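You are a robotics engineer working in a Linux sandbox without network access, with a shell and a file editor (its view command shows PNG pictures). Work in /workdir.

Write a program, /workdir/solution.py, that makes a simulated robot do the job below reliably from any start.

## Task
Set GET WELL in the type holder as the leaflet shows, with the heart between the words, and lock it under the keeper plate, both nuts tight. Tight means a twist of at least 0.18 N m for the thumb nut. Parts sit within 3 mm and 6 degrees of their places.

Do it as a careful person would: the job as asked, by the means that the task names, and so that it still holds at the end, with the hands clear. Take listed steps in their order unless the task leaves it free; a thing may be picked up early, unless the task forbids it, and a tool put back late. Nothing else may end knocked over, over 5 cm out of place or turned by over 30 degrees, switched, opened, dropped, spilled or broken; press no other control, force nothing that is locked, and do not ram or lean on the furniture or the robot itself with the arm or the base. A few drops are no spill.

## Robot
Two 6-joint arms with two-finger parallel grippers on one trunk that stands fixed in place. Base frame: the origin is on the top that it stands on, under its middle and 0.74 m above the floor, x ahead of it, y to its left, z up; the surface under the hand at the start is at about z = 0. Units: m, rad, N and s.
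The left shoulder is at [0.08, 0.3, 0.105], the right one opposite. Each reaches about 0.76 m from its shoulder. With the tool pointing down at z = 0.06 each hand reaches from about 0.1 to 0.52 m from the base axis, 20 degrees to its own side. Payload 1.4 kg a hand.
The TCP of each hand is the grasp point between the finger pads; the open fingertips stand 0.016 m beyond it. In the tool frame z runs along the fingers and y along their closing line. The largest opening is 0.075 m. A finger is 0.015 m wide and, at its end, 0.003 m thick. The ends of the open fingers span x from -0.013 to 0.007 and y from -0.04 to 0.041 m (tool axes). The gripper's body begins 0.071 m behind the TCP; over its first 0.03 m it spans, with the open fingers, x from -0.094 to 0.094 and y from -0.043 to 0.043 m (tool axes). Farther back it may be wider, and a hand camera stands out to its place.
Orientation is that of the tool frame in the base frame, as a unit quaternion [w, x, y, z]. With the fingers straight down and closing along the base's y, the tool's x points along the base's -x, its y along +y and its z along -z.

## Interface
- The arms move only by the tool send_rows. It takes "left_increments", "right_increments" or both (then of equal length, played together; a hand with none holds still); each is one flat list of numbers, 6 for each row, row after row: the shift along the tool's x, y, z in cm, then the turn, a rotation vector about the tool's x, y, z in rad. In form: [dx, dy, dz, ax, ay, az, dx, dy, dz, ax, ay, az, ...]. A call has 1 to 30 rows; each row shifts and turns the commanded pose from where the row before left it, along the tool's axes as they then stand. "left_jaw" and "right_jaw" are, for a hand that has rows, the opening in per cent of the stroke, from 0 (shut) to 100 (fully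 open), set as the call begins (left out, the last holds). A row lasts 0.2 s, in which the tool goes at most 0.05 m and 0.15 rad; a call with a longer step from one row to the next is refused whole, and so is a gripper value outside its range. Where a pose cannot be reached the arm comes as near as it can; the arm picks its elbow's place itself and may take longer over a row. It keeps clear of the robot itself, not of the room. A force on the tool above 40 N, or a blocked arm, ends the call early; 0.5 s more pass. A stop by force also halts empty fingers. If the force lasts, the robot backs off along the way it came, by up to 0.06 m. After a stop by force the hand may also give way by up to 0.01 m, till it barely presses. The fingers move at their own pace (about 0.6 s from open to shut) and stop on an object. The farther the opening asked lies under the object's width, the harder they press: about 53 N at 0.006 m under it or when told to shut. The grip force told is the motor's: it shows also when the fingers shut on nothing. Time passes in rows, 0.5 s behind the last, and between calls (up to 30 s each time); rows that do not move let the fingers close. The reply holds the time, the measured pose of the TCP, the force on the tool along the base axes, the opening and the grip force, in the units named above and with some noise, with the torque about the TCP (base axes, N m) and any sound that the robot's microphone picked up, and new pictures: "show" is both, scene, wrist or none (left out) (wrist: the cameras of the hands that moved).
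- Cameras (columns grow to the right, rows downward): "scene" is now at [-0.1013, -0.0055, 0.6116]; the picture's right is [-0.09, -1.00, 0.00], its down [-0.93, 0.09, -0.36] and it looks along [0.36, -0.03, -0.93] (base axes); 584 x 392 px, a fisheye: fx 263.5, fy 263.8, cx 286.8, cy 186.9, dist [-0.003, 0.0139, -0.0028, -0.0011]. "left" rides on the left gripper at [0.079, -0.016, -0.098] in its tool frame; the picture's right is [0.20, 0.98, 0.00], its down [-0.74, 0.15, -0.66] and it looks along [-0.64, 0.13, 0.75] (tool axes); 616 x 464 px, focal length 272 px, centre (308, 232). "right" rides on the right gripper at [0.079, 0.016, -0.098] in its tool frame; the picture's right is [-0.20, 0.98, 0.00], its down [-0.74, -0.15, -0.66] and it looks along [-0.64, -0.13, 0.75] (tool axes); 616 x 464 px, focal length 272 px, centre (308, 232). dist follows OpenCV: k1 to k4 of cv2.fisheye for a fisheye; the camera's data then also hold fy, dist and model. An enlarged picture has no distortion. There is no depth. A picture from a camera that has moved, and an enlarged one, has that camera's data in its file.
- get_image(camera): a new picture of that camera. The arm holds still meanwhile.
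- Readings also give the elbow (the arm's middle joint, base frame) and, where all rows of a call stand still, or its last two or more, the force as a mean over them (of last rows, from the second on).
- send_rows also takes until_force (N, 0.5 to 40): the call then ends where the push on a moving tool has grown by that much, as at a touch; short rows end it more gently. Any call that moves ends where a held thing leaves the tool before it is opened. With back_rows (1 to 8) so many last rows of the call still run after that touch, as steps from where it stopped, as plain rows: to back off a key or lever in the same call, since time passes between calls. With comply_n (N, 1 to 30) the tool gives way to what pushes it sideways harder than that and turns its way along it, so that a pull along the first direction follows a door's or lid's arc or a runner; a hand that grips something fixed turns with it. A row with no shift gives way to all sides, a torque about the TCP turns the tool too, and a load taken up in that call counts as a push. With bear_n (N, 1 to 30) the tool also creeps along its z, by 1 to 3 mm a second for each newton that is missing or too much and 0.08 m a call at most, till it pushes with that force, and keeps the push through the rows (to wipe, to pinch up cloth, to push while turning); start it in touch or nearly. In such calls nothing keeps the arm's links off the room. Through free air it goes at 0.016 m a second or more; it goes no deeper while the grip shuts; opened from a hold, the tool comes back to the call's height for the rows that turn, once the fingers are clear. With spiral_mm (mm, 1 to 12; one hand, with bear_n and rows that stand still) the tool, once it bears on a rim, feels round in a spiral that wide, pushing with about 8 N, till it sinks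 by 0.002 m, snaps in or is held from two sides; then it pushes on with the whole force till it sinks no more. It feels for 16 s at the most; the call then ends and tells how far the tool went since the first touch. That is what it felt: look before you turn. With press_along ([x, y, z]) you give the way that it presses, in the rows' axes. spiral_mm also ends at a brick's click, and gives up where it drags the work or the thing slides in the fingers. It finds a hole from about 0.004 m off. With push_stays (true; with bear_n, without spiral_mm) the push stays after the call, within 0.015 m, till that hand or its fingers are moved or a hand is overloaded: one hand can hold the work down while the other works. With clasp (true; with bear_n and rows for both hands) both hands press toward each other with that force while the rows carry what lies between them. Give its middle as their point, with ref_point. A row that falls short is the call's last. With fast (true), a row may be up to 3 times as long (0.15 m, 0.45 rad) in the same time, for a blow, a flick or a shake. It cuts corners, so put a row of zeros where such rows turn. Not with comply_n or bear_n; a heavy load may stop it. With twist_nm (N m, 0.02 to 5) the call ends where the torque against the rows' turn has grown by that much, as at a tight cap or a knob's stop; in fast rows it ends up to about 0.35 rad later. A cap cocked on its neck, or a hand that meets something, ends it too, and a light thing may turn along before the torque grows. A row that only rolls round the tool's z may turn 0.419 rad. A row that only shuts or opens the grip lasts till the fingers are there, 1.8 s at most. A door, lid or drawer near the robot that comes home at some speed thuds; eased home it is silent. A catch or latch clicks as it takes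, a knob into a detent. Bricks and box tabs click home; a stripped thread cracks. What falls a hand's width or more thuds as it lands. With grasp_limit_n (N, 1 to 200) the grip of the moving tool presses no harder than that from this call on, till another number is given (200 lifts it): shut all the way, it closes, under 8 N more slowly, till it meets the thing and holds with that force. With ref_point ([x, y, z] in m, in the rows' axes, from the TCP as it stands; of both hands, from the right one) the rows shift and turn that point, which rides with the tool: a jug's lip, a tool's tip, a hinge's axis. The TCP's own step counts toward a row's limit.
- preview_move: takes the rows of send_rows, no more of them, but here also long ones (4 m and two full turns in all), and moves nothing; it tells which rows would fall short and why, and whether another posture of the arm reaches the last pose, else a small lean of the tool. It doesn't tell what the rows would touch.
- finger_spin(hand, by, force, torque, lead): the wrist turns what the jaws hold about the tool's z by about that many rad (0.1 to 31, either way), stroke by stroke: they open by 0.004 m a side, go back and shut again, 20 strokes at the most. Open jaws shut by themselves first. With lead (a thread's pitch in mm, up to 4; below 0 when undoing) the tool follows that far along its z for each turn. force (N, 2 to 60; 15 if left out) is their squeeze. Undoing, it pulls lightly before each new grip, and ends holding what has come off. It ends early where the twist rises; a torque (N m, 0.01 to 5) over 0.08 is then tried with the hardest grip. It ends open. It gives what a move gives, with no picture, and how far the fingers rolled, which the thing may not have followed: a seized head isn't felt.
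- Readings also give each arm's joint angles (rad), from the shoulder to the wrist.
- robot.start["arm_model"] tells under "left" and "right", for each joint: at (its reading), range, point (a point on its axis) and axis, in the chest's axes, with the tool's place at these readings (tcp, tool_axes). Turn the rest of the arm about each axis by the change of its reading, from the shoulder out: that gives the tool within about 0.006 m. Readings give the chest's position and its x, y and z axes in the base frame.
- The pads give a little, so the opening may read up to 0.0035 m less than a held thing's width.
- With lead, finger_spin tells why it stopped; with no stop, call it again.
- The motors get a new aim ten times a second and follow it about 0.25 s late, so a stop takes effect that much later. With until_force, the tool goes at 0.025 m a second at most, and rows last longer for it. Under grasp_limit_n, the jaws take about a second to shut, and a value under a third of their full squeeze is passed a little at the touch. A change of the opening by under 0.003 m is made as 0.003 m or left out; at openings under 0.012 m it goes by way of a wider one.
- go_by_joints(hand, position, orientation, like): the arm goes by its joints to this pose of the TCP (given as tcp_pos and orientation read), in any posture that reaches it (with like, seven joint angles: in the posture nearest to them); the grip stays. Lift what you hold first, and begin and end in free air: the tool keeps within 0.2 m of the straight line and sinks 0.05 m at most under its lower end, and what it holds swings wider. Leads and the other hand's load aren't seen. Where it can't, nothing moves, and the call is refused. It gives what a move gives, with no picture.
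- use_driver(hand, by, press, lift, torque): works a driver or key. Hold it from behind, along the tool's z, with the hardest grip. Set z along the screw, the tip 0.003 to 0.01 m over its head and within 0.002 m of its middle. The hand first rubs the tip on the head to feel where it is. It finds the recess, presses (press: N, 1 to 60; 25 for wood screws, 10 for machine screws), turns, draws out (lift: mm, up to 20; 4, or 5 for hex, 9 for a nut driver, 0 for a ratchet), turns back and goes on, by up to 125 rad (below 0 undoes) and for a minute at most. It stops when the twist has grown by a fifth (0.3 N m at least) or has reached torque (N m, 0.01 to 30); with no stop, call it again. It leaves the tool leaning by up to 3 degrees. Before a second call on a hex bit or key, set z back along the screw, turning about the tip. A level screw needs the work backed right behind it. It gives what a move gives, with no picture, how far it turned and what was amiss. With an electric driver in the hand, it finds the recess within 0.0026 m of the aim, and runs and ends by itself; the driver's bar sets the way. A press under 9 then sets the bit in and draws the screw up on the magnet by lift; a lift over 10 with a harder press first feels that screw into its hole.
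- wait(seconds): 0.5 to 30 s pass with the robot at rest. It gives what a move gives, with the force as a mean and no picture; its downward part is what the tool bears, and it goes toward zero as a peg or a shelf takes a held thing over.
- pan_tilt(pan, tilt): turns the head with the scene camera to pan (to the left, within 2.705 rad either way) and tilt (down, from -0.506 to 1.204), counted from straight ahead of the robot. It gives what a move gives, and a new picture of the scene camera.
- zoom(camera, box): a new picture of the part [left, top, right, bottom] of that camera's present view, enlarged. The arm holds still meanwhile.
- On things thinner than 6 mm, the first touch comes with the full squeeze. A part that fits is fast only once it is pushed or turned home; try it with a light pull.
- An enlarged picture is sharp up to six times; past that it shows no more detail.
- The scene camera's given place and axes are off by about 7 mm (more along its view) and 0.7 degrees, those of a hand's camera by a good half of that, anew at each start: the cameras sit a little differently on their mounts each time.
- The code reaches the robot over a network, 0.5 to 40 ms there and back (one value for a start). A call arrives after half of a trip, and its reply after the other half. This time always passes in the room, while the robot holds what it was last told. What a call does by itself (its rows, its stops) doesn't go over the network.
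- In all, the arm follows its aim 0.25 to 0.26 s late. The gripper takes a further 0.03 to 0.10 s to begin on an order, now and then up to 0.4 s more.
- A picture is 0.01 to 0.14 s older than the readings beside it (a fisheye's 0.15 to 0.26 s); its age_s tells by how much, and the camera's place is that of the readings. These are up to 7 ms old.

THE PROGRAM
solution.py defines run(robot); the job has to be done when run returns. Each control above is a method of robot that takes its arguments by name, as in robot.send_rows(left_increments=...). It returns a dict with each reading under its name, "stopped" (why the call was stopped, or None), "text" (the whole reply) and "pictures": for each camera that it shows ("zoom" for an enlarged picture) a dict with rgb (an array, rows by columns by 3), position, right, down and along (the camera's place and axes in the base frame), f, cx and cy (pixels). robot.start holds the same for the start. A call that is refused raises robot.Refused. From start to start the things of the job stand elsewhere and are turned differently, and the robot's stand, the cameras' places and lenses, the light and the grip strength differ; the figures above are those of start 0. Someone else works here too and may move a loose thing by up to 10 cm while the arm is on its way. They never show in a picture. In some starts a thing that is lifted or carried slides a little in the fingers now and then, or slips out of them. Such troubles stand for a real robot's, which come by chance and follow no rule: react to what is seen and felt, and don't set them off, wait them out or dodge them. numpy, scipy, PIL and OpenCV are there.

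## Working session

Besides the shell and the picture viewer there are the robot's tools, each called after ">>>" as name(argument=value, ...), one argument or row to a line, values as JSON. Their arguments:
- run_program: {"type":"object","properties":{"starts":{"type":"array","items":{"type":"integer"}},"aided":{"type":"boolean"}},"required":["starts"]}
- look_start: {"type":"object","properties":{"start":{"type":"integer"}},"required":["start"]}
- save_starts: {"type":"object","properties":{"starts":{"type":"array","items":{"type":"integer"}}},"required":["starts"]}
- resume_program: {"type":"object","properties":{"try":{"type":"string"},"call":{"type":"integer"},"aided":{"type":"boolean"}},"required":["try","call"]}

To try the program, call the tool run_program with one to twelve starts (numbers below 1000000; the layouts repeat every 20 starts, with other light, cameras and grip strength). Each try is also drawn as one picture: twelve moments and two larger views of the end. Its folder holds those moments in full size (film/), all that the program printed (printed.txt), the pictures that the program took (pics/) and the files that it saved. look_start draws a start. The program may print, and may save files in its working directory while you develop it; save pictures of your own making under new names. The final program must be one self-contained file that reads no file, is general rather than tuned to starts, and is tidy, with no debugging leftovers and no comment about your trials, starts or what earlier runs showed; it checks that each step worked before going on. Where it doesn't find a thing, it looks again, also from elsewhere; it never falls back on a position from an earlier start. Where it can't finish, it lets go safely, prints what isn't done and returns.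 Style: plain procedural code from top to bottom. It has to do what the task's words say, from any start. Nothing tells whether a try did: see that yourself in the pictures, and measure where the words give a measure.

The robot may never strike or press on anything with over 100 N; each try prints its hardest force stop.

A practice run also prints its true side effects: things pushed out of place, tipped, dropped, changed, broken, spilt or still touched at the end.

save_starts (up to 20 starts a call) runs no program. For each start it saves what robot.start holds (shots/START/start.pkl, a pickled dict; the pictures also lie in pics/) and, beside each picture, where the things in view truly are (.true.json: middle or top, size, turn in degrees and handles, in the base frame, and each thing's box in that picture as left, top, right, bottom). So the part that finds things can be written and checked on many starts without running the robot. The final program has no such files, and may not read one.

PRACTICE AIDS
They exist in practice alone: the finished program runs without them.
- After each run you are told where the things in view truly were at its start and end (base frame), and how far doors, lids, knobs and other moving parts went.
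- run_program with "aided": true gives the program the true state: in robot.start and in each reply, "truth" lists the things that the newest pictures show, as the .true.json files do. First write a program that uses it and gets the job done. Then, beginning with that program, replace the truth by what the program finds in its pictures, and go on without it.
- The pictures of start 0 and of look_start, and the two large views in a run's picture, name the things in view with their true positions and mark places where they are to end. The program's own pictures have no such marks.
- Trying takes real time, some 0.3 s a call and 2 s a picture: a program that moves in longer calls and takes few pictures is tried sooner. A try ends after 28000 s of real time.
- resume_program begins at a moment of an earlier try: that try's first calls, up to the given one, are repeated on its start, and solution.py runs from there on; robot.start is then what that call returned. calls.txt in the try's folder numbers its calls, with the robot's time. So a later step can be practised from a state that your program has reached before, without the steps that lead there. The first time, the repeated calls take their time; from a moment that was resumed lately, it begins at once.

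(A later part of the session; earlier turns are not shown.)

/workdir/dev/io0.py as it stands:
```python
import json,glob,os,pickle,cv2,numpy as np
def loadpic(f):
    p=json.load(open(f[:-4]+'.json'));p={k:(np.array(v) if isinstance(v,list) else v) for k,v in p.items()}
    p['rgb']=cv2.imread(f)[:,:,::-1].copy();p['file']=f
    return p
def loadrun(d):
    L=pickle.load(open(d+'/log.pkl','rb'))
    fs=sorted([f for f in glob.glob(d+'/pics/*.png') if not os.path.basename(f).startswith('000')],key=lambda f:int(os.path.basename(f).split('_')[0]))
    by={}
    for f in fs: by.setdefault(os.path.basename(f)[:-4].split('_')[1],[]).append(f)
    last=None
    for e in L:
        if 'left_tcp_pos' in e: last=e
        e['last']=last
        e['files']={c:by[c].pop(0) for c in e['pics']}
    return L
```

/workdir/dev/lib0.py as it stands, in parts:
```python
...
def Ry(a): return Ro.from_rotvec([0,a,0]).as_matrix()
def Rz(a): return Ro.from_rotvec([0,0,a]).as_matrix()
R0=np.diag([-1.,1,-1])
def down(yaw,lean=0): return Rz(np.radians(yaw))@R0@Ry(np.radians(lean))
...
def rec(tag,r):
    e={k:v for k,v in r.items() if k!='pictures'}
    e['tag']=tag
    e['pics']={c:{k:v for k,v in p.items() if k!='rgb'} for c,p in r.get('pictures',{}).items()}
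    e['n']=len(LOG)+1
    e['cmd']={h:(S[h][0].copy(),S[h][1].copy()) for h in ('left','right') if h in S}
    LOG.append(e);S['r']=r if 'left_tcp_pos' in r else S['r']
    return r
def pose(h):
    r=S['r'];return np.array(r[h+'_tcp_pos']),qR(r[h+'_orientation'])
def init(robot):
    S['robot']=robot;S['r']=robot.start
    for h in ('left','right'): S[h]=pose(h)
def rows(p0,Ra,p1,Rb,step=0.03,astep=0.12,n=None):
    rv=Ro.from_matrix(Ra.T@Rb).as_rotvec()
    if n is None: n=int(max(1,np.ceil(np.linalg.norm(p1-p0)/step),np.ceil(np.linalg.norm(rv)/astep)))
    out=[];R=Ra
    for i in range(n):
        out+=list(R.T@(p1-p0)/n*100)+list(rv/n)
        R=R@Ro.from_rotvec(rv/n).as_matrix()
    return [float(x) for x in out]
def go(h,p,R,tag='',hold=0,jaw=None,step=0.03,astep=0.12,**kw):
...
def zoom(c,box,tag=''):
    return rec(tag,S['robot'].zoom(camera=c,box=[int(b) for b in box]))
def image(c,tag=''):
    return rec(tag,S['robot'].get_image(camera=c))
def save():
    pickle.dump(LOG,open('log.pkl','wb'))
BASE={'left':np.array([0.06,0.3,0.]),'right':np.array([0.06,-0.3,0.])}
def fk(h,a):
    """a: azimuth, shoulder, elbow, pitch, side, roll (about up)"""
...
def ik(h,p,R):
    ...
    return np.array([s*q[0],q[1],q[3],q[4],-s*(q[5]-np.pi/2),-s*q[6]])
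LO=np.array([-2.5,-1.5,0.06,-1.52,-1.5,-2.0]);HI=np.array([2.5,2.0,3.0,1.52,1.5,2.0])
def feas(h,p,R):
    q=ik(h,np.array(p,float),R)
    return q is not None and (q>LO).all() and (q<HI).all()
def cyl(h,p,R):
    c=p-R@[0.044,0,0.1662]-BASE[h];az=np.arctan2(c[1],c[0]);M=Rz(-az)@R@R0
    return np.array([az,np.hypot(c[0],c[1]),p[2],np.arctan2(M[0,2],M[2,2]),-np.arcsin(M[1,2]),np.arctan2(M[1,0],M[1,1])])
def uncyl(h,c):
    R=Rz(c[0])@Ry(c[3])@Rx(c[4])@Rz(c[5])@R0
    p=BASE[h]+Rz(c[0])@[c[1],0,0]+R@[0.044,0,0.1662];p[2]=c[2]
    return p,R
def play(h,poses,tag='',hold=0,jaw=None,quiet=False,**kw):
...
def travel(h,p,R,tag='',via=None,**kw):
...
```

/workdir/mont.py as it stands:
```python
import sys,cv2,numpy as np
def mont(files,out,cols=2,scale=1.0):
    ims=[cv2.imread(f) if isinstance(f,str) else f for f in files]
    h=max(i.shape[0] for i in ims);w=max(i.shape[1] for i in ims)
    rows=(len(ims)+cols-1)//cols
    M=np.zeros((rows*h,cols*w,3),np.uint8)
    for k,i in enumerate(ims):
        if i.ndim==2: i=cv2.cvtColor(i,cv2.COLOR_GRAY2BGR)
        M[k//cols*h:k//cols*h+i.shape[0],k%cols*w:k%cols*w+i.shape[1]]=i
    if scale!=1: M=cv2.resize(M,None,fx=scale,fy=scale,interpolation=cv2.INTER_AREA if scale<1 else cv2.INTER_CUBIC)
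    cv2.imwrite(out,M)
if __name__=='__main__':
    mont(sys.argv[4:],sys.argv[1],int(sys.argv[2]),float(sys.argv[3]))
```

>>> run_program(
  starts=[8,10,5,18],
  aided=true,
)

```text
start 8: the program ran to its end; ended at 90 s after 42 calls; force stops 0; side effects: none; picture: runs/006_start8/film.png
truly, at the start (base frame, m): type holder middle [0.309, -0.176, 0.026], turned -97.0 degrees; letter g block middle [0.194, 0.214, 0.019], turned 112.0 degrees; letter e block middle [0.358, -0.463, 0.019], turned -79.0 degrees; letter t block middle [0.143, 0.051, 0.013], turned -54.0 degrees; letter w block middle [0.5, -0.338, 0.019], turned -147.0 degrees; letter e block middle [0.168, 0.142, 0.008], turned -30.0 degrees; letter l block middle [0.324, 0.023, 0.019], turned -86.0 degrees; keeper plate middle [0.425, -0.13, 0.018], turned -90.0 degrees; thumb nut middle [0.395, 0.14, 0.015], turned -90.0 degrees; thumb nut middle [0.395, -0.4, 0.015], turned -90.0 degrees; letter c block middle [0.32, -0.33, 0.019], turned -83.0 degrees; gingham middle [0.298, 0.414, 0.024], its own corners [[0.328, 0.511, 0.003], [0.226, 0.451, 0.001], [0.268, 0.474, 0.027], [0.417, 0.331, 0.001]], 22% lying open; plate rest middle [0.425, -0.13, 0.011], turned -90.0 degrees; project board middle [0.475, -0.13, 0.003], turned -90.0 degrees; letter f block middle [0.32, 0.07, 0.019], turned -90.0 degrees; leaflet middle [0.656, -0.13, 0.139], turned -90.0 degrees
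truly, at the end (base frame, m): type holder middle [0.309, -0.176, 0.026], turned -97.0 degrees; letter g block middle [0.194, 0.214, 0.019], turned 112.0 degrees; letter e block middle [0.358, -0.463, 0.019], turned -79.0 degrees; letter t block middle [0.143, 0.051, 0.013], turned -54.0 degrees; heart block middle [0.366, -0.497, 0.019], turned -89.0 degrees; letter w block middle [0.5, -0.338, 0.019], turned -147.0 degrees; letter e block middle [0.168, 0.142, 0.008], turned -30.0 degrees; letter l block middle [0.172, -0.342, 0.013], turned -82.0 degrees; letter l block middle [0.324, 0.023, 0.019], turned -86.0 degrees; keeper plate middle [0.425, -0.13, 0.018], turned -90.0 degrees; thumb nut middle [0.395, 0.14, 0.015], turned -90.0 degrees; thumb nut middle [0.395, -0.4, 0.015], turned -90.0 degrees; gingham middle [0.298, 0.414, 0.024], its own corners [[0.328, 0.511, 0.003], [0.226, 0.451, 0.001], [0.268, 0.474, 0.027], [0.417, 0.331, 0.001]], 22% lying open; letter c block middle [0.32, -0.33, 0.019], turned -83.0 degrees; plate rest middle [0.425, -0.13, 0.011], turned -90.0 degrees; letter f block middle [0.32, 0.07, 0.019], turned -90.0 degrees
err mm [ 7.  -2.4 -0.6] deg [-0.22 -0.84  0.06] F [0.4, -0.4, 0.2] gap 0.0749 None []
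6 park t 13.4 cmd [ 0.1151 -0.4985  0.16  ] err mm [0.8 0.4 1.1] deg [-0.85  0.21 -0.24] F [-0.5, 0.7, 0.1] gap 0.0749 None []
7 park t 15.7 cmd [0.1881 0.4614 0.16  ] err mm [ 4.   1.4 -0.4] deg [ 0.3  -0.62  0.39] F [0.9, 0.4, -0.2] gap 0.0749 None []
12 heart block t 19.3 cmd [ 0.288 -0.493  0.07 ] err mm [-0.8 -3.4  7.2] deg [-0.69 -0.43  0.27] F [-0.3, -0.5, 0.7] gap 0.0749 None []
14 heart block t 23.8 cmd [ 0.288 -0.493  0.07 ] err mm [ 0.5 -2.2  7.2] deg [-0.85 -0.88 -1.03] F [0.0, -0.2, 1.6] gap 0.0749 None []
16 letter l block t 29.8 cmd [ 0.1907 -0.349   0.0646] err mm [ 3.1 -1.   3.9] deg [ 1.09 -1.79  1.21] F [0.0, -0.5, 0.7] gap 0.0749 None []
19 letter l block t 37.2 cmd [ 0.1907 -0.349   0.0646] err mm [ 1.7 -3.3  3.8] deg [-0.42 -1.    0.81] F [-0.2, -1.3, 0.5] gap 0.0749 None []
21 type holder t 41.4 cmd [ 0.309 -0.126  0.075] err mm [-6.2  1.5  6.9] deg [ 1.38 -0.41  1.62] F [-0.3, -0.5, -1.0] gap 0.0749 None []
23 type holder t 43.9 cmd [ 0.309 -0.226  0.075] err mm [-1.9  5.6  2.6] deg [ 0.81 -0.16  1.13] F [0.5, 1.4, 0.8] gap 0.0749 None []
25 keeper plate t 46.9 cmd [ 0.425 -0.08   0.075] err mm [-5.5  5.3 10. ] deg [ 1.7  -1.22  1.62] F [-1.0, -1.1, -0.4] gap 0.0749 None []
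27 keeper plate t 49.2 cmd [ 0.425 -0.18   0.075] err mm [-4.2  8.  -1.2] deg [0.49 0.49 0.89] F [1.3, 1.0, 0.3] gap 0.0749 None []
29 park t 53.2 cmd [ 0.3046 -0.3757  0.14  ] err mm [ 6.9  0.2 -1.1] deg [-0.02 -0.92  2.71] F [1.2, -0.5, 0.6] gap 0.0749 None []
30 letter l block t 59.7 cmd [0.324 0.023 0.07 ] err mm [-0.7 -2.1  9.8] deg [-1.1  -0.42 -0.31] F [-0.3, -0.3, 0.8] gap 0.0749 None []
32 letter t block t 64.4 cmd [0.143 0.051 0.07 ] err mm [-1.5 -1.4 -0.1] deg [0.38 0.55 0.85] F [0.7, -1.4, 0.2] gap 0.0749 None []
34 letter t block t 69.0 cmd [0.143 0.051 0.07 ] err mm [-2.2 -2.7  3.9] deg [-0.65  0.24 -1.17] F [-0.3, 0.2, 0.5] gap 0.0749 None []
36 thumb nut t 72.9 cmd [0.395 0.14  0.07 ] err mm [-0.1 -3.6  9.5] deg [-0.64 -1.17  0.23] F [-0.1, -0.4, 0.1] gap 0.0749 None []
38 letter e block t 79.1 cmd [0.1738 0.1335 0.0686] err mm [2.4 0.3 1. ] deg [ 0.6  -0.57  0.65] F [0.6, -0.3, 1.0] gap 0.0749 None []
40 letter e block t 85.6 cmd [0.1738 0.1335 0.0686] err mm [-2.1 -3.3  2.4] deg [-0.48  0.38 -0.88] F [0.1, -0.9, 0.1] gap 0.0749 None []
42 park t 89.6 cmd [0.3046 0.3757 0.14  ] err mm [-8.3 -3.8 -0.9] deg [0.58 0.78 0.53] F [-1.4, -0.7, -0.6] gap 0.0749 None []

start 10: the program ran to its end; ended at 63 s after 32 calls; force stops 0; side effects: none; picture: runs/006_start10/film.png
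truly, at the start (base frame, m): type holder middle [0.236, -0.177, 0.026], turned -82.0 degrees; letter g block middle [0.166, 0.108, 0.019], turned -9.0 degrees; letter e block middle [0.283, -0.428, 0.019], turned -84.0 degrees; letter t block middle [0.124, 0.146, 0.017], turned -71.0 degrees; letter w block middle [0.469, -0.13, 0.019], turned 120.0 degrees; letter e block middle [0.413, 0.184, 0.019], turned 46.0 degrees; letter l block middle [0.343, -0.469, 0.019], turned 159.0 degrees; letter l block middle [0.312, 0.187, 0.019], turned -64.0 degrees; keeper plate middle [0.373, -0.141, 0.018], turned -89.0 degrees; thumb nut middle [0.337, 0.128, 0.015], turned -89.0 degrees; thumb nut middle [0.349, -0.411, 0.015], turned -89.0 degrees; letter c block middle [0.273, -0.343, 0.019], turned -82.0 degrees; plate rest middle [0.373, -0.141, 0.011], turned -89.0 degrees; project board middle [0.423, -0.14, 0.003], turned -89.0 degrees; gingham middle [0.248, 0.414, 0.024], its own corners [[0.278, 0.511, 0.003], [0.176, 0.451, 0.001], [0.218, 0.474, 0.027], [0.367, 0.331, 0.001]], 22% lying open; leaflet middle [0.604, -0.136, 0.139], turned -89.0 degrees
truly, at the end (base frame, m): type holder middle [0.236, -0.177, 0.026], turned -82.0 degrees; letter g block middle [0.166, 0.108, 0.019], turned -9.0 degrees; letter e block middle [0.283, -0.428, 0.019], turned -84.0 degrees; letter t block middle [0.124, 0.146, 0.017], turned -71.0 degrees; letter w block middle [0.469, -0.13, 0.019], turned 120.0 degrees; letter e block middle [0.413, 0.184, 0.019], turned 46.0 degrees; letter l block middle [0.343, -0.469, 0.019], turned 159.0 degrees; letter l block middle [0.312, 0.187, 0.019], turned -64.0 degrees; keeper plate middle [0.373, -0.141, 0.018], turned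 -89.0 degrees; thumb nut middle [0.337, 0.128, 0.015], turned -89.0 degrees; thumb nut middle [0.349, -0.411, 0.015], turned -89.0 degrees; letter c block middle [0.273, -0.343, 0.019], turned -82.0 degrees; gingham middle [0.248, 0.414, 0.024], its own corners [[0.278, 0.511, 0.003], [0.176, 0.451, 0.001], [0.218, 0.474, 0.027], [0.367, 0.331, 0.001]], 22% lying open; plate rest middle [0.373, -0.141, 0.011], turned -89.0 degrees; project board middle [0.423, -0.14, 0.003], turned -89.0 degrees; letter f block middle [0.264, 0.057, 0.019], turned -89.0 degrees
2 park t 5.0 cmd [ 0.1881 -0.1386  0.16  ] err mm [ 3.8  3.  -1.9] deg [ 0.72  0.09 -1.15] F [0.1, 0.8, 1.0] gap 0.075 None []
3 park t 7.4 cmd [0.2568 0.3609 0.16  ] err mm [ 8.  -1.9  1.2] deg [-0.04 -0.47  0.06] F [2.1, 0.2, 0.2] gap 0.075 None []
6 park t 13.4 cmd [ 0.1151 -0.4985  0.16  ] err mm [-0.1 -1.  -0.9] deg [-0.16  0.55  1.16] F [0.1, 0.2, -0.6] gap 0.075 None []
7 park t 15.7 cmd [0.1881 0.4614 0.16  ] err mm [-0.3 -2.1  2.6] deg [ 0.61 -0.21  0.39] F [0.5, -0.8, 0.8] gap 0.075 None []
12 letter l block t 20.4 cmd [ 0.343 -0.469  0.07 ] err mm [ 0.8 -2.3  7. ] deg [-0.58 -1.14 -0.87] F [0.8, -0.4, 1.0] gap 0.075 None []
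14 letter c block t 23.3 cmd [ 0.273 -0.343  0.07 ] err mm [ 0.3 -1.9  0.5] deg [0.27 0.51 0.17] F [0.9, -0.3, 0.6] gap 0.075 None []
16 type holder t 27.3 cmd [ 0.236 -0.127  0.075] err mm [-1.2  0.1  4.4] deg [ 0.89 -0.08 -0.81] F [0.1, -0.2, 1.2] gap 0.075 None []
18 type holder t 30.1 cmd [ 0.236 -0.227  0.075] err mm [-1.5  1.3  2.1] deg [0.08 0.41 0.  ] F [0.0, 1.7, 0.0] gap 0.075 None []
20 keeper plate t 32.9 cmd [ 0.373 -0.091  0.075] err mm [ 2.5 -1.3  3.8] deg [ 1.05 -0.73  0.32] F [-1.3, -0.2, 0.1] gap 0.075 None []
22 keeper plate t 35.2 cmd [ 0.373 -0.191  0.075] err mm [-1.3  1.5 -4.4] deg [-0.16  0.81 -0.16] F [0.6, 0.6, 0.5] gap 0.075 None []
24 park t 39.2 cmd [ 0.3046 -0.3757  0.14  ] err mm [ 5.4 -1.8 -0.7] deg [-0.26 -0.19  1.43] F [1.8, 0.2, 0.6] gap 0.075 None []
25 letter f block t 45.5 cmd [0.264 0.057 0.07 ] err mm [ 1.9  0.6 10.2] deg [-1.32 -0.23 -0.3 ] F [0.8, -0.1, 0.7] gap 0.075 None []
27 letter t block t 51.3 cmd [0.128  0.1364 0.0686] err mm [ 4.8 -0.3  2.5] deg [ 0.16 -0.73  0.84] F [0.0, -0.7, 1.1] gap 0.075 None []
30 letter t block t 58.6 cmd [0.128  0.1364 0.0686] err mm [-0.4 -3.7  3.6] deg [-0.79  0.26 -1.01] F [-0.2, -1.1, 0.6] gap 0.075 None []
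32 park t 63.2 cmd [0.3046 0.3757 0.14  ] err mm [-4.9 -2.6 -1.9] deg [0.54 1.01 0.64] F [-1.4, -0.5, -1.5] gap 0.075 None []

start 5: the program ran to its end; ended at 61 s after 33 calls; force stops 0; side effects: none; picture: runs/006_start5/film.png
truly, at the start (base frame, m): type holder middle [0.305, -0.23, 0.026], turned -90.0 degrees; letter g block middle [0.24, 0.096, 0.019], turned 101.0 degrees; letter e block middle [0.226, -0.513, 0.019], turned 111.0 degrees; letter t block middle [0.452, 0.106, 0.019], turned 155.0 degrees; heart block middle [0.454, -0.537, 0.019], turned -58.0 degrees; letter w block middle [0.413, -0.374, 0.019], turned 73.0 degrees; letter e block middle [0.323, -0.064, 0.019], turned 58.0 degrees; letter l block middle [0.354, -0.571, 0.019], turned 159.0 degrees; letter l block middle [0.252, -0.032, 0.019], turned 118.0 degrees; keeper plate middle [0.425, -0.23, 0.018], turned -90.0 degrees; thumb nut middle [0.395, 0.04, 0.015], turned -90.0 degrees; thumb nut middle [0.395, -0.5, 0.015], turned -90.0 degrees; plate rest middle [0.425, -0.23, 0.011], turned -90.0 degrees; gingham middle [0.298, 0.314, 0.024], its own corners [[0.328, 0.411, 0.003], [0.226, 0.351, 0.001], [0.268, 0.374, 0.027], [0.417, 0.231, 0.001]], 22% lying open; project board middle [0.475, -0.23, 0.003], turned -90.0 degrees; letter c block middle [0.32, -0.43, 0.019], turned -83.0 degrees
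truly, at the end (base frame, m): type holder middle [0.305, -0.23, 0.026], turned -90.0 degrees; letter g block middle [0.24, 0.096, 0.019], turned 101.0 degrees; letter e block middle [0.226, -0.513, 0.019], turned 111.0 degrees; letter t block middle [0.452, 0.106, 0.019], turned 155.0 degrees; heart block middle [0.454, -0.537, 0.019], turned -58.0 degrees; letter w block middle [0.413, -0.374, 0.019], turned 73.0 degrees; letter e block middle [0.323, -0.064, 0.019], turned 58.0 degrees; letter l block middle [0.252, -0.032, 0.019], turned 118.0 degrees; keeper plate middle [0.425, -0.23, 0.018], turned -90.0 degrees; thumb nut middle [0.395, 0.04, 0.015], turned -90.0 degrees; thumb nut middle [0.395, -0.5, 0.015], turned -90.0 degrees; letter c block middle [0.32, -0.43, 0.019], turned -83.0 degrees; gingham middle [0.298, 0.314, 0.024], its own corners [[0.328, 0.411, 0.003], [0.226, 0.351, 0.001], [0.268, 0.374, 0.027], [0.417, 0.231, 0.001]], 22% lying open; plate rest middle [0.425, -0.23, 0.011], turned -90.0 degrees; project board middle [0.475, -0.23, 0.003], turned -90.0 degrees; letter f block middle [0.32, -0.03, 0.019], turned -90.0 degrees
2 park t 5.2 cmd [ 0.1881 -0.1386  0.16  ] err mm [1.4 3.9 2.2] deg [ 0.82  0.14 -0.74] F [-0.4, 0.6, 0.5] gap 0.0749 None []
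3 park t 7.6 cmd [0.2568 0.3609 0.16  ] err mm [ 6.9 -0.8  1.2] deg [-0.09 -0.94  0.19] F [1.1, 0.2, 0.7] gap 0.0749 None []
6 park t 13.6 cmd [ 0.1151 -0.4985  0.16  ] err mm [ 0.6 -2.7  1.1] deg [-0.39  0.44  1.07] F [0.6, -1.0, 1.0] gap 0.0749 None []
7 park t 15.9 cmd [0.1881 0.4614 0.16  ] err mm [-0.5 -2.8 -0.5] deg [0.05 0.15 0.23] F [0.1, -0.3, -1.8] gap 0.0749 None []
12 letter l block t 20.4 cmd [ 0.354 -0.571  0.07 ] err mm [-0.1 -1.7  9.8] deg [-1.03 -0.92 -0.77] F [0.7, 0.5, 1.1] gap 0.0749 None []
14 heart block t 24.4 cmd [ 0.451  -0.5352  0.0698] err mm [-4.6 -1.6  4.1] deg [-0.31  0.35  0.28] F [-1.1, -0.1, 0.0] gap 0.0749 None []
16 heart block t 28.9 cmd [ 0.451  -0.5352  0.0698] err mm [-3.6 -0.5  3.9] deg [ 0.34 -0.19 -0.99] F [0.8, -0.3, 0.1] gap 0.0749 None []
18 thumb nut t 31.3 cmd [ 0.395 -0.5    0.07 ] err mm [-1.1  1.5 -5.9] deg [0.58 1.14 0.72] F [2.0, -1.2, 1.1] gap 0.0749 None []
20 letter e block t 36.1 cmd [ 0.323 -0.064  0.07 ] err mm [-1.5  0.7 -3.1] deg [-0.33  1.04 -0.45] F [1.3, 0.9, 0.2] gap 0.0749 None []
22 type holder t 38.7 cmd [ 0.305 -0.18   0.075] err mm [-0.1  4.6 -2.1] deg [-0.32  0.97 -0.16] F [0.6, 1.3, 1.1] gap 0.0749 None []
24 type holder t 41.3 cmd [ 0.305 -0.28   0.075] err mm [-0.9  2.8  0.4] deg [-0.16  0.49 -0.16] F [0.9, 0.5, -0.4] gap 0.0749 None []
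26 keeper plate t 44.0 cmd [ 0.425 -0.18   0.075] err mm [-0.2 -1.   2.5] deg [ 0.49 -0.81  0.32] F [-0.9, -0.8, -0.8] gap 0.0749 None []
28 keeper plate t 46.4 cmd [ 0.425 -0.28   0.075] err mm [-2.   3.6 -3. ] deg [-0.24  0.89 -0.32] F [1.8, -0.4, 0.3] gap 0.0749 None []
30 park t 50.5 cmd [ 0.3046 -0.3757  0.14  ] err mm [ 6.5 -0.6 -2.9] deg [-0.45  0.07  1.45] F [0.5, -0.3, -0.2] gap 0.0749 None []
31 thumb nut t 57.0 cmd [0.395 0.04  0.07 ] err mm [ 1.  -2.   9.2] deg [-0.95 -0.51 -0.56] F [1.6, -1.1, 0.8] gap 0.0749 None []
33 park t 61.3 cmd [0.3046 0.3757 0.14  ] err mm [ 5.6 -0.2 -1.2] deg [ 0.36 -0.06  0.06] F [1.5, 0.0, 0.8] gap 0.0749 None []

start 18: the program ran to its end; ended at 44 s after 32 calls; force stops 0; side effects: none; picture: runs/006_start18/film.png
truly, at the start (base frame, m): type holder middle [0.303, -0.046, 0.026], turned -90.0 degrees; letter g block middle [0.294, 0.247, 0.019], turned 145.0 degrees; letter t block middle [0.247, 0.198, 0.019], turned 164.0 degrees; heart block middle [0.183, -0.256, 0.017], turned 51.0 degrees; letter w block middle [0.466, -0.263, 0.019], turned 52.0 degrees; letter e block middle [0.231, 0.246, 0.019], turned 131.0 degrees; letter l block middle [0.408, -0.364, 0.019], turned 143.0 degrees; letter l block middle [0.434, 0.197, 0.019], turned -30.0 degrees; keeper plate middle [0.423, -0.045, 0.018], turned -90.0 degrees; thumb nut middle [0.392, 0.225, 0.015], turned -90.0 degrees; thumb nut middle [0.394, -0.315, 0.015], turned -90.0 degrees; letter c block middle [0.319, -0.246, 0.019], turned -83.0 degrees; letter f block middle [0.317, 0.154, 0.019], turned -90.0 degrees; gingham middle [0.298, 0.514, 0.024], its own corners [[0.328, 0.611, 0.003], [0.226, 0.551, 0.001], [0.268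, 0.574, 0.027], [0.417, 0.431, 0.001]], 22% lying open; plate rest middle [0.423, -0.045, 0.011], turned -90.0 degrees; project board middle [0.473, -0.045, 0.003], turned -90.0 degrees
truly, at the end (base frame, m): type holder middle [0.303, -0.046, 0.026], turned -90.0 degrees; letter g block middle [0.294, 0.247, 0.019], turned 145.0 degrees; letter e block middle [0.209, -0.362, 0.019], turned 110.0 degrees; letter t block middle [0.247, 0.198, 0.019], turned 164.0 degrees; heart block middle [0.183, -0.256, 0.017], turned 51.0 degrees; letter w block middle [0.466, -0.263, 0.019], turned 52.0 degrees; letter e block middle [0.231, 0.246, 0.019], turned 131.0 degrees; letter l block middle [0.408, -0.364, 0.019], turned 143.0 degrees; letter l block middle [0.434, 0.197, 0.019], turned -30.0 degrees; keeper plate middle [0.423, -0.045, 0.018], turned -90.0 degrees; thumb nut middle [0.392, 0.225, 0.015], turned -90.0 degrees; thumb nut middle [0.394, -0.315, 0.015], turned -90.0 degrees; letter c block middle [0.319, -0.246, 0.019], turned -83.0 degrees; gingham middle [0.298, 0.514, 0.024], its own corners [[0.328, 0.611, 0.003], [0.226, 0.551, 0.001], [0.268, 0.574, 0.027], [0.417, 0.431, 0.001]], 22% lying open; letter f block middle [0.317, 0.154, 0.019], turned -90.0 degrees; plate rest middle [0.423, -0.045, 0.011], turned -90.0 degrees
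2 park t 5.2 cmd [ 0.1881 -0.1386  0.16  ] err mm [ 4.   4.3 -0.9] deg [0.57 0.4  0.03] F [1.4, 1.2, 1.0] gap 0.0751 None []
3 park t 7.6 cmd [0.2568 0.3609 0.16  ] err mm [ 5.5 -1.2 -0.5] deg [-0.21 -0.15 -0.75] F [1.1, -0.2, 1.3] gap 0.0751 None []
6 park t 13.6 cmd [ 0.1151 -0.4985  0.16  ] err mm [1.7 0.3 1. ] deg [-0.85  0.21  0.01] F [0.7, 0.8, 0.1] gap 0.0751 None []
7 park t 15.9 cmd [0.1881 0.4614 0.16  ] err mm [ 3.7  3.4 -0.7] deg [ 0.16  0.2  -1.  ] F [1.2, 0.5, -0.1] gap 0.0751 None []
12 letter l block t 21.4 cmd [ 0.408 -0.364  0.07 ] err mm [ 1.  -0.2  9. ] deg [ 0.16 -0.9  -0.82] F [-0.9, 0.1, 0.4] gap 0.0751 None []
14 letter w block t 24.0 cmd [ 0.466 -0.263  0.07 ] err mm [ 1.7 -0.4 10.3] deg [ 0.42 -1.31 -0.51] F [-0.1, 0.7, 0.9] gap 0.0751 None []
16 heart block t 28.7 cmd [ 0.2018 -0.2493  0.0646] err mm [10.   1.4 18.7] deg [ 2.84 -0.59  3.07] F [1.2, 0.4, 0.2] gap 0.0751 None []
19 heart block t 30.2 cmd [ 0.2018 -0.2493  0.0646] err mm [ 9.8  1.3 18.2] deg [ -81.85  -28.46 -154.13] F [1.5, 0.6, -0.5] gap 0.0751 None []
21 type holder t 31.0 cmd [0.303 0.004 0.075] err mm [ -91.4 -252.     7.8] deg [ -39.58   -5.   -152.88] F [0.3, -0.3, -0.2] gap 0.0751 None []
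23 type holder t 31.8 cmd [ 0.303 -0.096  0.075] err mm [ -91.3 -151.9    7.8] deg [ -39.62   -5.01 -153.03] F [0.0, 0.3, 0.0] gap 0.0751 None []
25 keeper plate t 32.5 cmd [ 0.423 -0.095  0.075] err mm [-211.3 -152.8    7.8] deg [ -39.62   -5.01 -153.03] F [0.6, 0.0, -0.6] gap 0.0751 None []
27 park t 33.3 cmd [ 0.3046 -0.3757  0.14  ] err mm [-92.9 127.8 -57.2] deg [-20.46  21.34 -49.18] F [0.4, 0.0, -0.3] gap 0.0751 None []
28 letter f block t 38.9 cmd [0.317 0.154 0.07 ] err mm [ 2.4 -0.1  6.3] deg [-0.91 -0.81 -0.17] F [0.5, -0.6, 0.6] gap 0.0751 None []
30 thumb nut t 41.4 cmd [0.392 0.225 0.07 ] err mm [ 1.4 -1.9  8.8] deg [-0.39 -1.22 -1.06] F [0.6, 0.3, 0.1] gap 0.0751 None []
32 park t 44.2 cmd [0.3046 0.3757 0.14  ] err mm [ 8.   0.8 -3.7] deg [0.34 0.05 0.3 ] F [2.1, 1.1, 1.4] gap 0.0751 None []
```

```bash
cd /workdir/dev; python3 - <<'E'
from io0 import *
from lib0 import *
import sys;sys.path.append('..')
from mont import mont
L=loadrun('../runs/006_start18')
for e in L[15:22]:
    if 'right_tcp_pos' in e: print(e['n'],e['stopped'],[l for l in e['text'].split('\n') if not l.startswith(('left_','right_f','chest','head','right_o','right_g','right_e','time'))])
fs=[]
for s in (8,10,18,5):
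    L=loadrun(f'../runs/006_start{s}')
    fs+=[cv2.imread(e['files']['zoom'])[32:432,108:508] for e in L if 'zoom' in e['files'] and 'block' in e['tag']]
mont(fs,'/tmp/a.png',7,0.6)
L=loadrun(f'../runs/006_start8')
mont([e['files'].get('zoom') or e['files']['scene'] for e in L if 'scene' in e['files'] or e['tag']=='survey'][1:7],'/tmp/b.png',3,0.9)
E
```

```text
16 None ['right_tcp_pos: [0.2118, -0.2479, 0.0833]', 'right_joint angles: [0.148, 0.08, 0.0, 2.035, 1.518, 1.653, 1.332]', 'right hand out of reach, approached as far as the arm can: row 21 (row 21: joint 4 at its end (1 is at the shoulder); short by 0.006 m and 0.052 rad)', "right joints allow a turn about the tool's z of: [0.0, -2.967]"]
18 None ['right_tcp_pos: [0.2117, -0.248, 0.0828]', 'right_joint angles: [0.148, 0.08, 0.0, 2.037, 1.518, 1.655, 1.344]', 'right hand out of reach, approached as far as the arm can: row 1 (row 1: joint 4 at its end (1 is at the shoulder); short by 0.019 m and 0.0 rad)', "right joints allow a turn about the tool's z of: [0.0, -2.967]"]
19 None ['right_tcp_pos: [0.2116, -0.248, 0.0828]', 'right_mean force: [1.25, -0.33, -0.15]', 'right_joint angles: [0.148, 0.08, 0.0, 2.037, 1.518, 1.655, 1.344]', "right joints allow a turn about the tool's z of: [0.0, -2.967]"]
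21 None ['right_tcp_pos: [0.2116, -0.248, 0.0828]', 'right_joint angles: [0.15, 0.08, 0.0, 2.037, 1.518, 1.655, 1.344]', 'right hand out of reach, approached as far as the arm can: row 1 (row 1: joint 4 at its end (1 is at the shoulder); short by 0.018 m and 0.0 rad)', "right joints allow a turn about the tool's z of: [0.0, -2.967]"]
```

View /tmp/a.png

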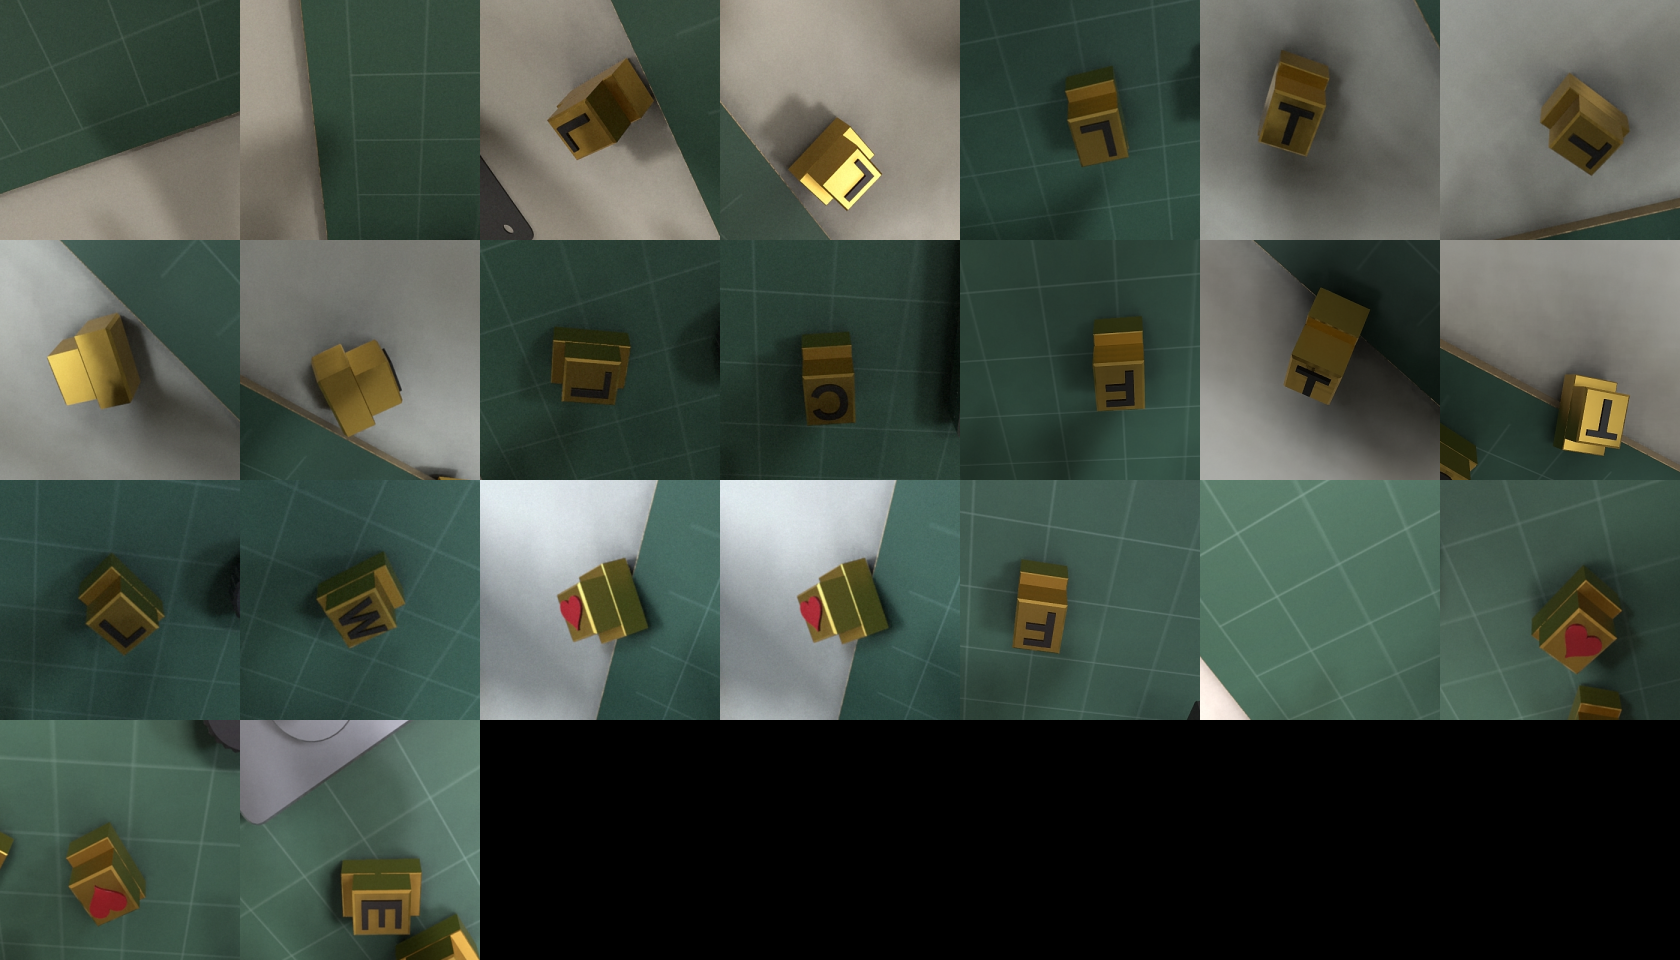

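View /tmp/b.png

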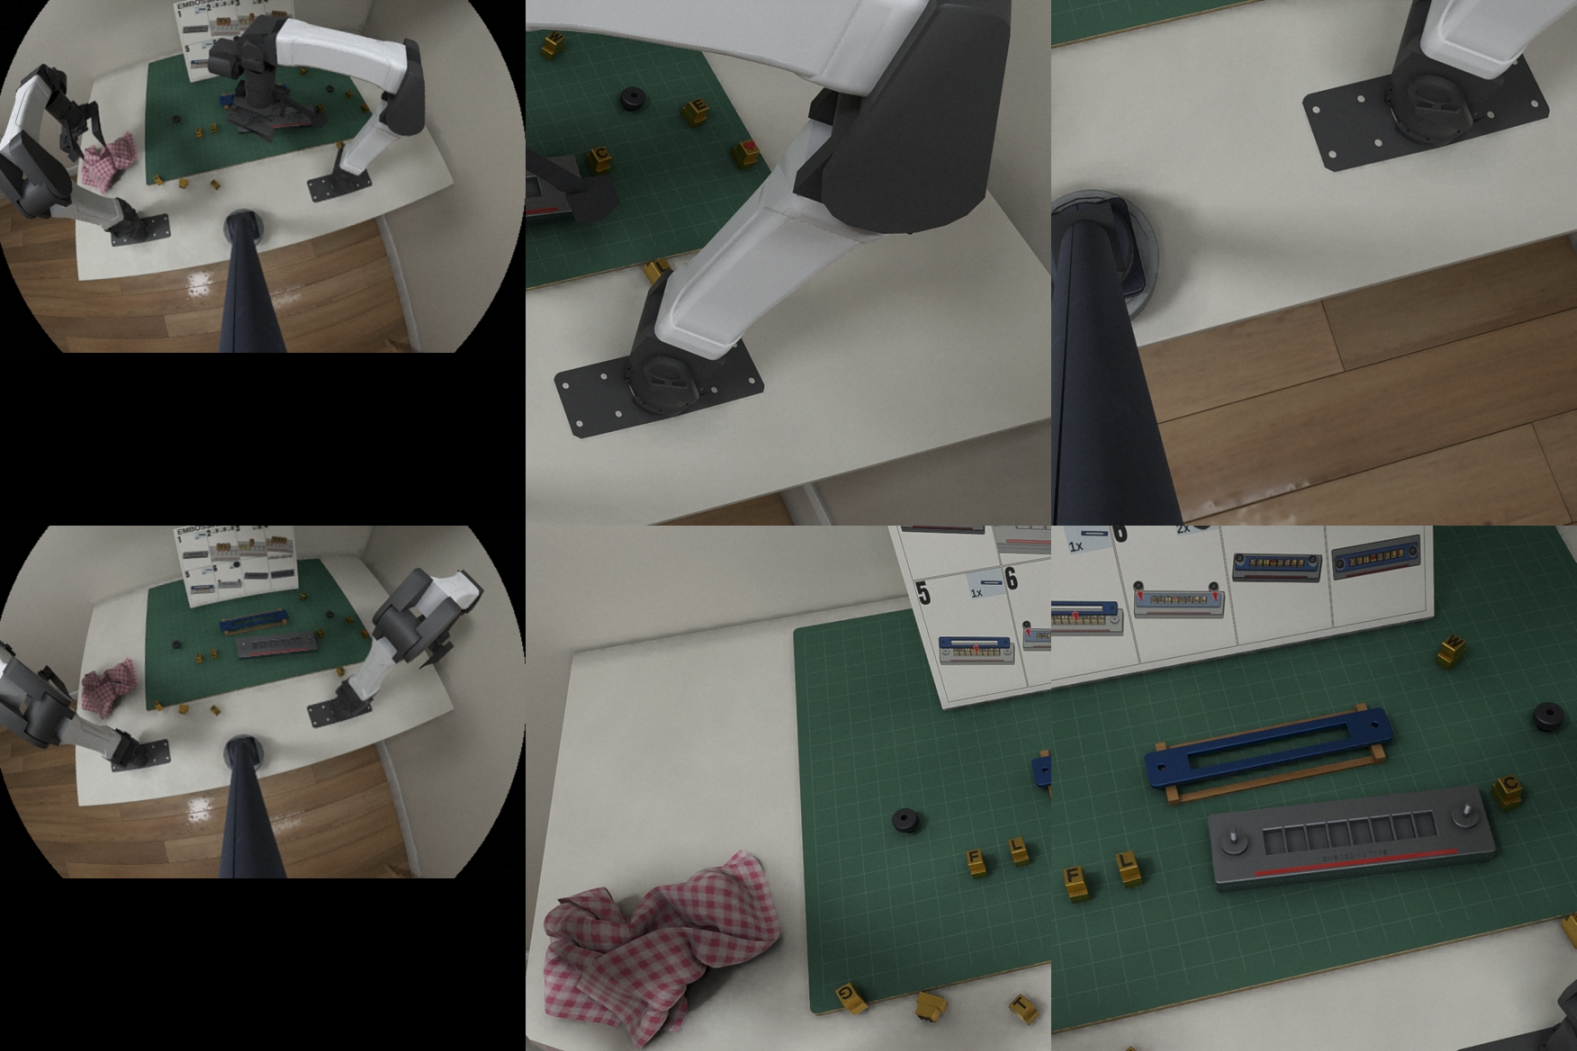

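```bash
cd /workdir/dev; sed -i 's/-1.52,-1.5,-2.0\]);HI=np.array(\[2.5,2.0,3.0,1.52/-1.49,-1.5,-2.0]);HI=np.array([2.5,2.0,3.0,1.49/' lib0.py; cat > e4.py <<'E'
def run(robot):
    init(robot)
    try:
        h='right'
        rec('pt',robot.pan_tilt(pan=0,tilt=1.0))
        # hand seen from the scene camera, side-on and face-on
        for R,p in ((Rz(np.radians(70))@R0,[0.25,-0.06,0.2]),):
            pass
        travel('left',np.array([0.30,0.13,0.13]),Rz(np.radians(-90))@R0@Ry(np.radians(30)),'l',via=0.12)
        for yaw in (0,90):
            travel(h,np.array([0.27,-0.2,0.13]),down(yaw),'r',via=0.13,hold=2)
            image('left','hand');zoom('left',[248,170,368,290],'hand');image('scene','hand')
        travel('left',*uncyl('left',np.array([0.3,0.3,0.14,0,0,0])),'park',via=0.13)
        travel(h,np.array([0.26,-0.40,0.12]),down(0),'r',via=0.12,hold=2)
        for jaw in (100,50,25,0):
            go(h,*S[h],'jaw',jaw=jaw,hold=4);zoom(h,[205,140,425,305],'fingers')
        # previews near the base
        out=[]
        for r in (0.085,0.11,0.14,0.17):
          for yaw in (0,30,60,90):
            line=''
            for lean in (0,15,30,45):
                R=Rz(np.radians(yaw))@R0@Ry(np.radians(-lean)) if yaw<90 else Ry(np.radians(lean))@Rz(np.radians(yaw))@R0
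                p=BASE[h]+[r,0,0.03]
                a=cyl(h,*S[h]);b=cyl(h,p,R);inc=[];p0,Ra=S[h]
                for i in range(6):
                    p1,Rb=uncyl(h,a+(b-a)*(i+1)/6);inc+=rows(p0,Ra,p1,Rb,n=1);p0,Ra=p1,Rb
                t=robot.preview_move(right_increments=inc);rec('pv',t)
                print(r,yaw,lean,R[:,2].round(2),feas(h,p,R),t['text'][:400].replace('\n',' | '))
        # small steps
        q=ik(h,np.array([0.305,-0.13,0.075]),down(90));travel(h,*fk(h,q),'fr',via=0.1,hold=3)
        B=np.array([6,14,16,13,10,13])*1e-3
        for sg in (1,-1,1):
            for k in range(12):
                play(h,[fk(h,q+sg*(B*0.4+0.002*k))],'ramp',quiet=True)
            for k in range(3): play(h,[],'rest',hold=3,quiet=True)
            q=ik(h,*pose(h))
        print('end'+'\n'*900)
    finally: save()
E
cat lib0.py e4.py > ../solution.py
```

```text
(no output)
```

>>> run_program(
  starts=[4],
)

```text
start 4: the program ran to its end; ended at 66 s after 130 calls; force stops 0; side effects: none; picture: runs/007_start4/film.png
truly, at the start (base frame, m): type holder middle [0.305, -0.13, 0.026], turned -90.0 degrees; letter g block middle [0.369, 0.229, 0.019], turned 49.0 degrees; letter e block middle [0.469, -0.409, 0.019], turned 58.0 degrees; letter t block middle [0.411, 0.083, 0.019], turned 51.0 degrees; letter w block middle [0.412, -0.286, 0.019], turned -171.0 degrees; letter e block middle [0.474, 0.19, 0.019], turned -179.0 degrees; letter l block middle [0.502, 0.084, 0.019], turned 16.0 degrees; keeper plate middle [0.425, -0.13, 0.018], turned -90.0 degrees; thumb nut middle [0.395, 0.14, 0.015], turned -90.0 degrees; thumb nut middle [0.399, -0.389, 0.015], turned 39.0 degrees; letter c block middle [0.32, -0.33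, 0.019], turned -83.0 degrees; gingham middle [0.298, 0.414, 0.024], its own corners [[0.328, 0.511, 0.003], [0.226, 0.451, 0.001], [0.268, 0.474, 0.027], [0.417, 0.331, 0.001]], 22% lying open; plate rest middle [0.425, -0.13, 0.011], turned -90.0 degrees; project board middle [0.475, -0.13, 0.003], turned -90.0 degrees; letter f block middle [0.32, 0.07, 0.019], turned -90.0 degrees; leaflet middle [0.656, -0.13, 0.139], turned -90.0 degrees
truly, at the end (base frame, m): type holder middle [0.305, -0.13, 0.026], turned -90.0 degrees; letter g block middle [0.369, 0.229, 0.019], turned 49.0 degrees; letter t block middle [0.411, 0.083, 0.019], turned 51.0 degrees; heart block middle [0.266, -0.457, 0.019], turned -110.0 degrees; letter w block middle [0.412, -0.286, 0.019], turned -171.0 degrees; letter e block middle [0.474, 0.19, 0.019], turned -179.0 degrees; letter l block middle [0.502, 0.084, 0.019], turned 16.0 degrees; keeper plate middle [0.425, -0.13, 0.018], turned -90.0 degrees; thumb nut middle [0.395, 0.14, 0.015], turned -90.0 degrees; thumb nut middle [0.399, -0.389, 0.015], turned 39.0 degrees; gingham middle [0.298, 0.414, 0.024], its own corners [[0.328, 0.511, 0.003], [0.226, 0.451, 0.001], [0.268, 0.474, 0.027], [0.417, 0.331, 0.001]], 22% lying open; plate rest middle [0.425, -0.13, 0.011], turned -90.0 degrees; project board middle [0.475, -0.13, 0.003], turned -90.0 degrees; letter f block middle [0.32, 0.07, 0.019], turned -90.0 degrees; letter c block middle [0.32, -0.33, 0.019], turned -83.0 degrees; leaflet middle [0.656, -0.13, 0.139], turned -90.0 degrees
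it does with the tool turned by [-0.314, 0.367, -0.192] rad about the base axes)
0.17 0 45 [ 0.71  0.   -0.71] True right hand would fall short: row 4, 5, 6 (row 4: the arm would meet the robot's body; short by 0.018 m and 0.105 rad; no clear posture reaches the last pose from here; it does with the tool turned by [-0.262, 0.367, -0.262] rad about the base axes)
0.17 30 0 [ 0.  0. -1.] True every row is in reach
0.17 30 15 [ 0.22  0.13 -0.97] True every row is in reach
0.17 30 30 [ 0.43  0.25 -0.87] True right hand would fall short: row 6 (row 6: the arm would meet the robot's body; short by 0.02 m and 0.105 rad; no clear posture reaches the last pose from here; it does with the tool turned by [0.052, 0.244, 0.087] rad about the base axes)
0.17 30 45 [ 0.61  0.35 -0.71] True right hand would fall short: row 6 (row 6: the arm would meet the robot's body; short by 0.018 m and 0.122 rad; no clear posture reaches the last pose from here; it does with the tool turned by [0.017, 0.227, 0.14] rad about the base axes)
0.17 60 0 [ 0.  0. -1.] True every row is in reach
0.17 60 15 [ 0.13  0.22 -0.97] True every row is in reach
0.17 60 30 [ 0.25  0.43 -0.87] True every row is in reach
0.17 60 45 [ 0.35  0.61 -0.71] True every row is in reach
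0.17 90 0 [ 0.  0. -1.] True every row is in reach
0.17 90 15 [-0.26  0.   -0.97] True every row is in reach
0.17 90 30 [-0.5   0.   -0.87] True every row is in reach
0.17 90 45 [-0.71  0.   -0.71] False every row is in reach
85 fr t 30.2 cmd [ 0.305 -0.13   0.075] err mm [0.4 1.5 7.1] deg [ 1.05 -0.4  -0.89] F [0.5, 0.1, 0.5] gap 0.0 None []
end
```

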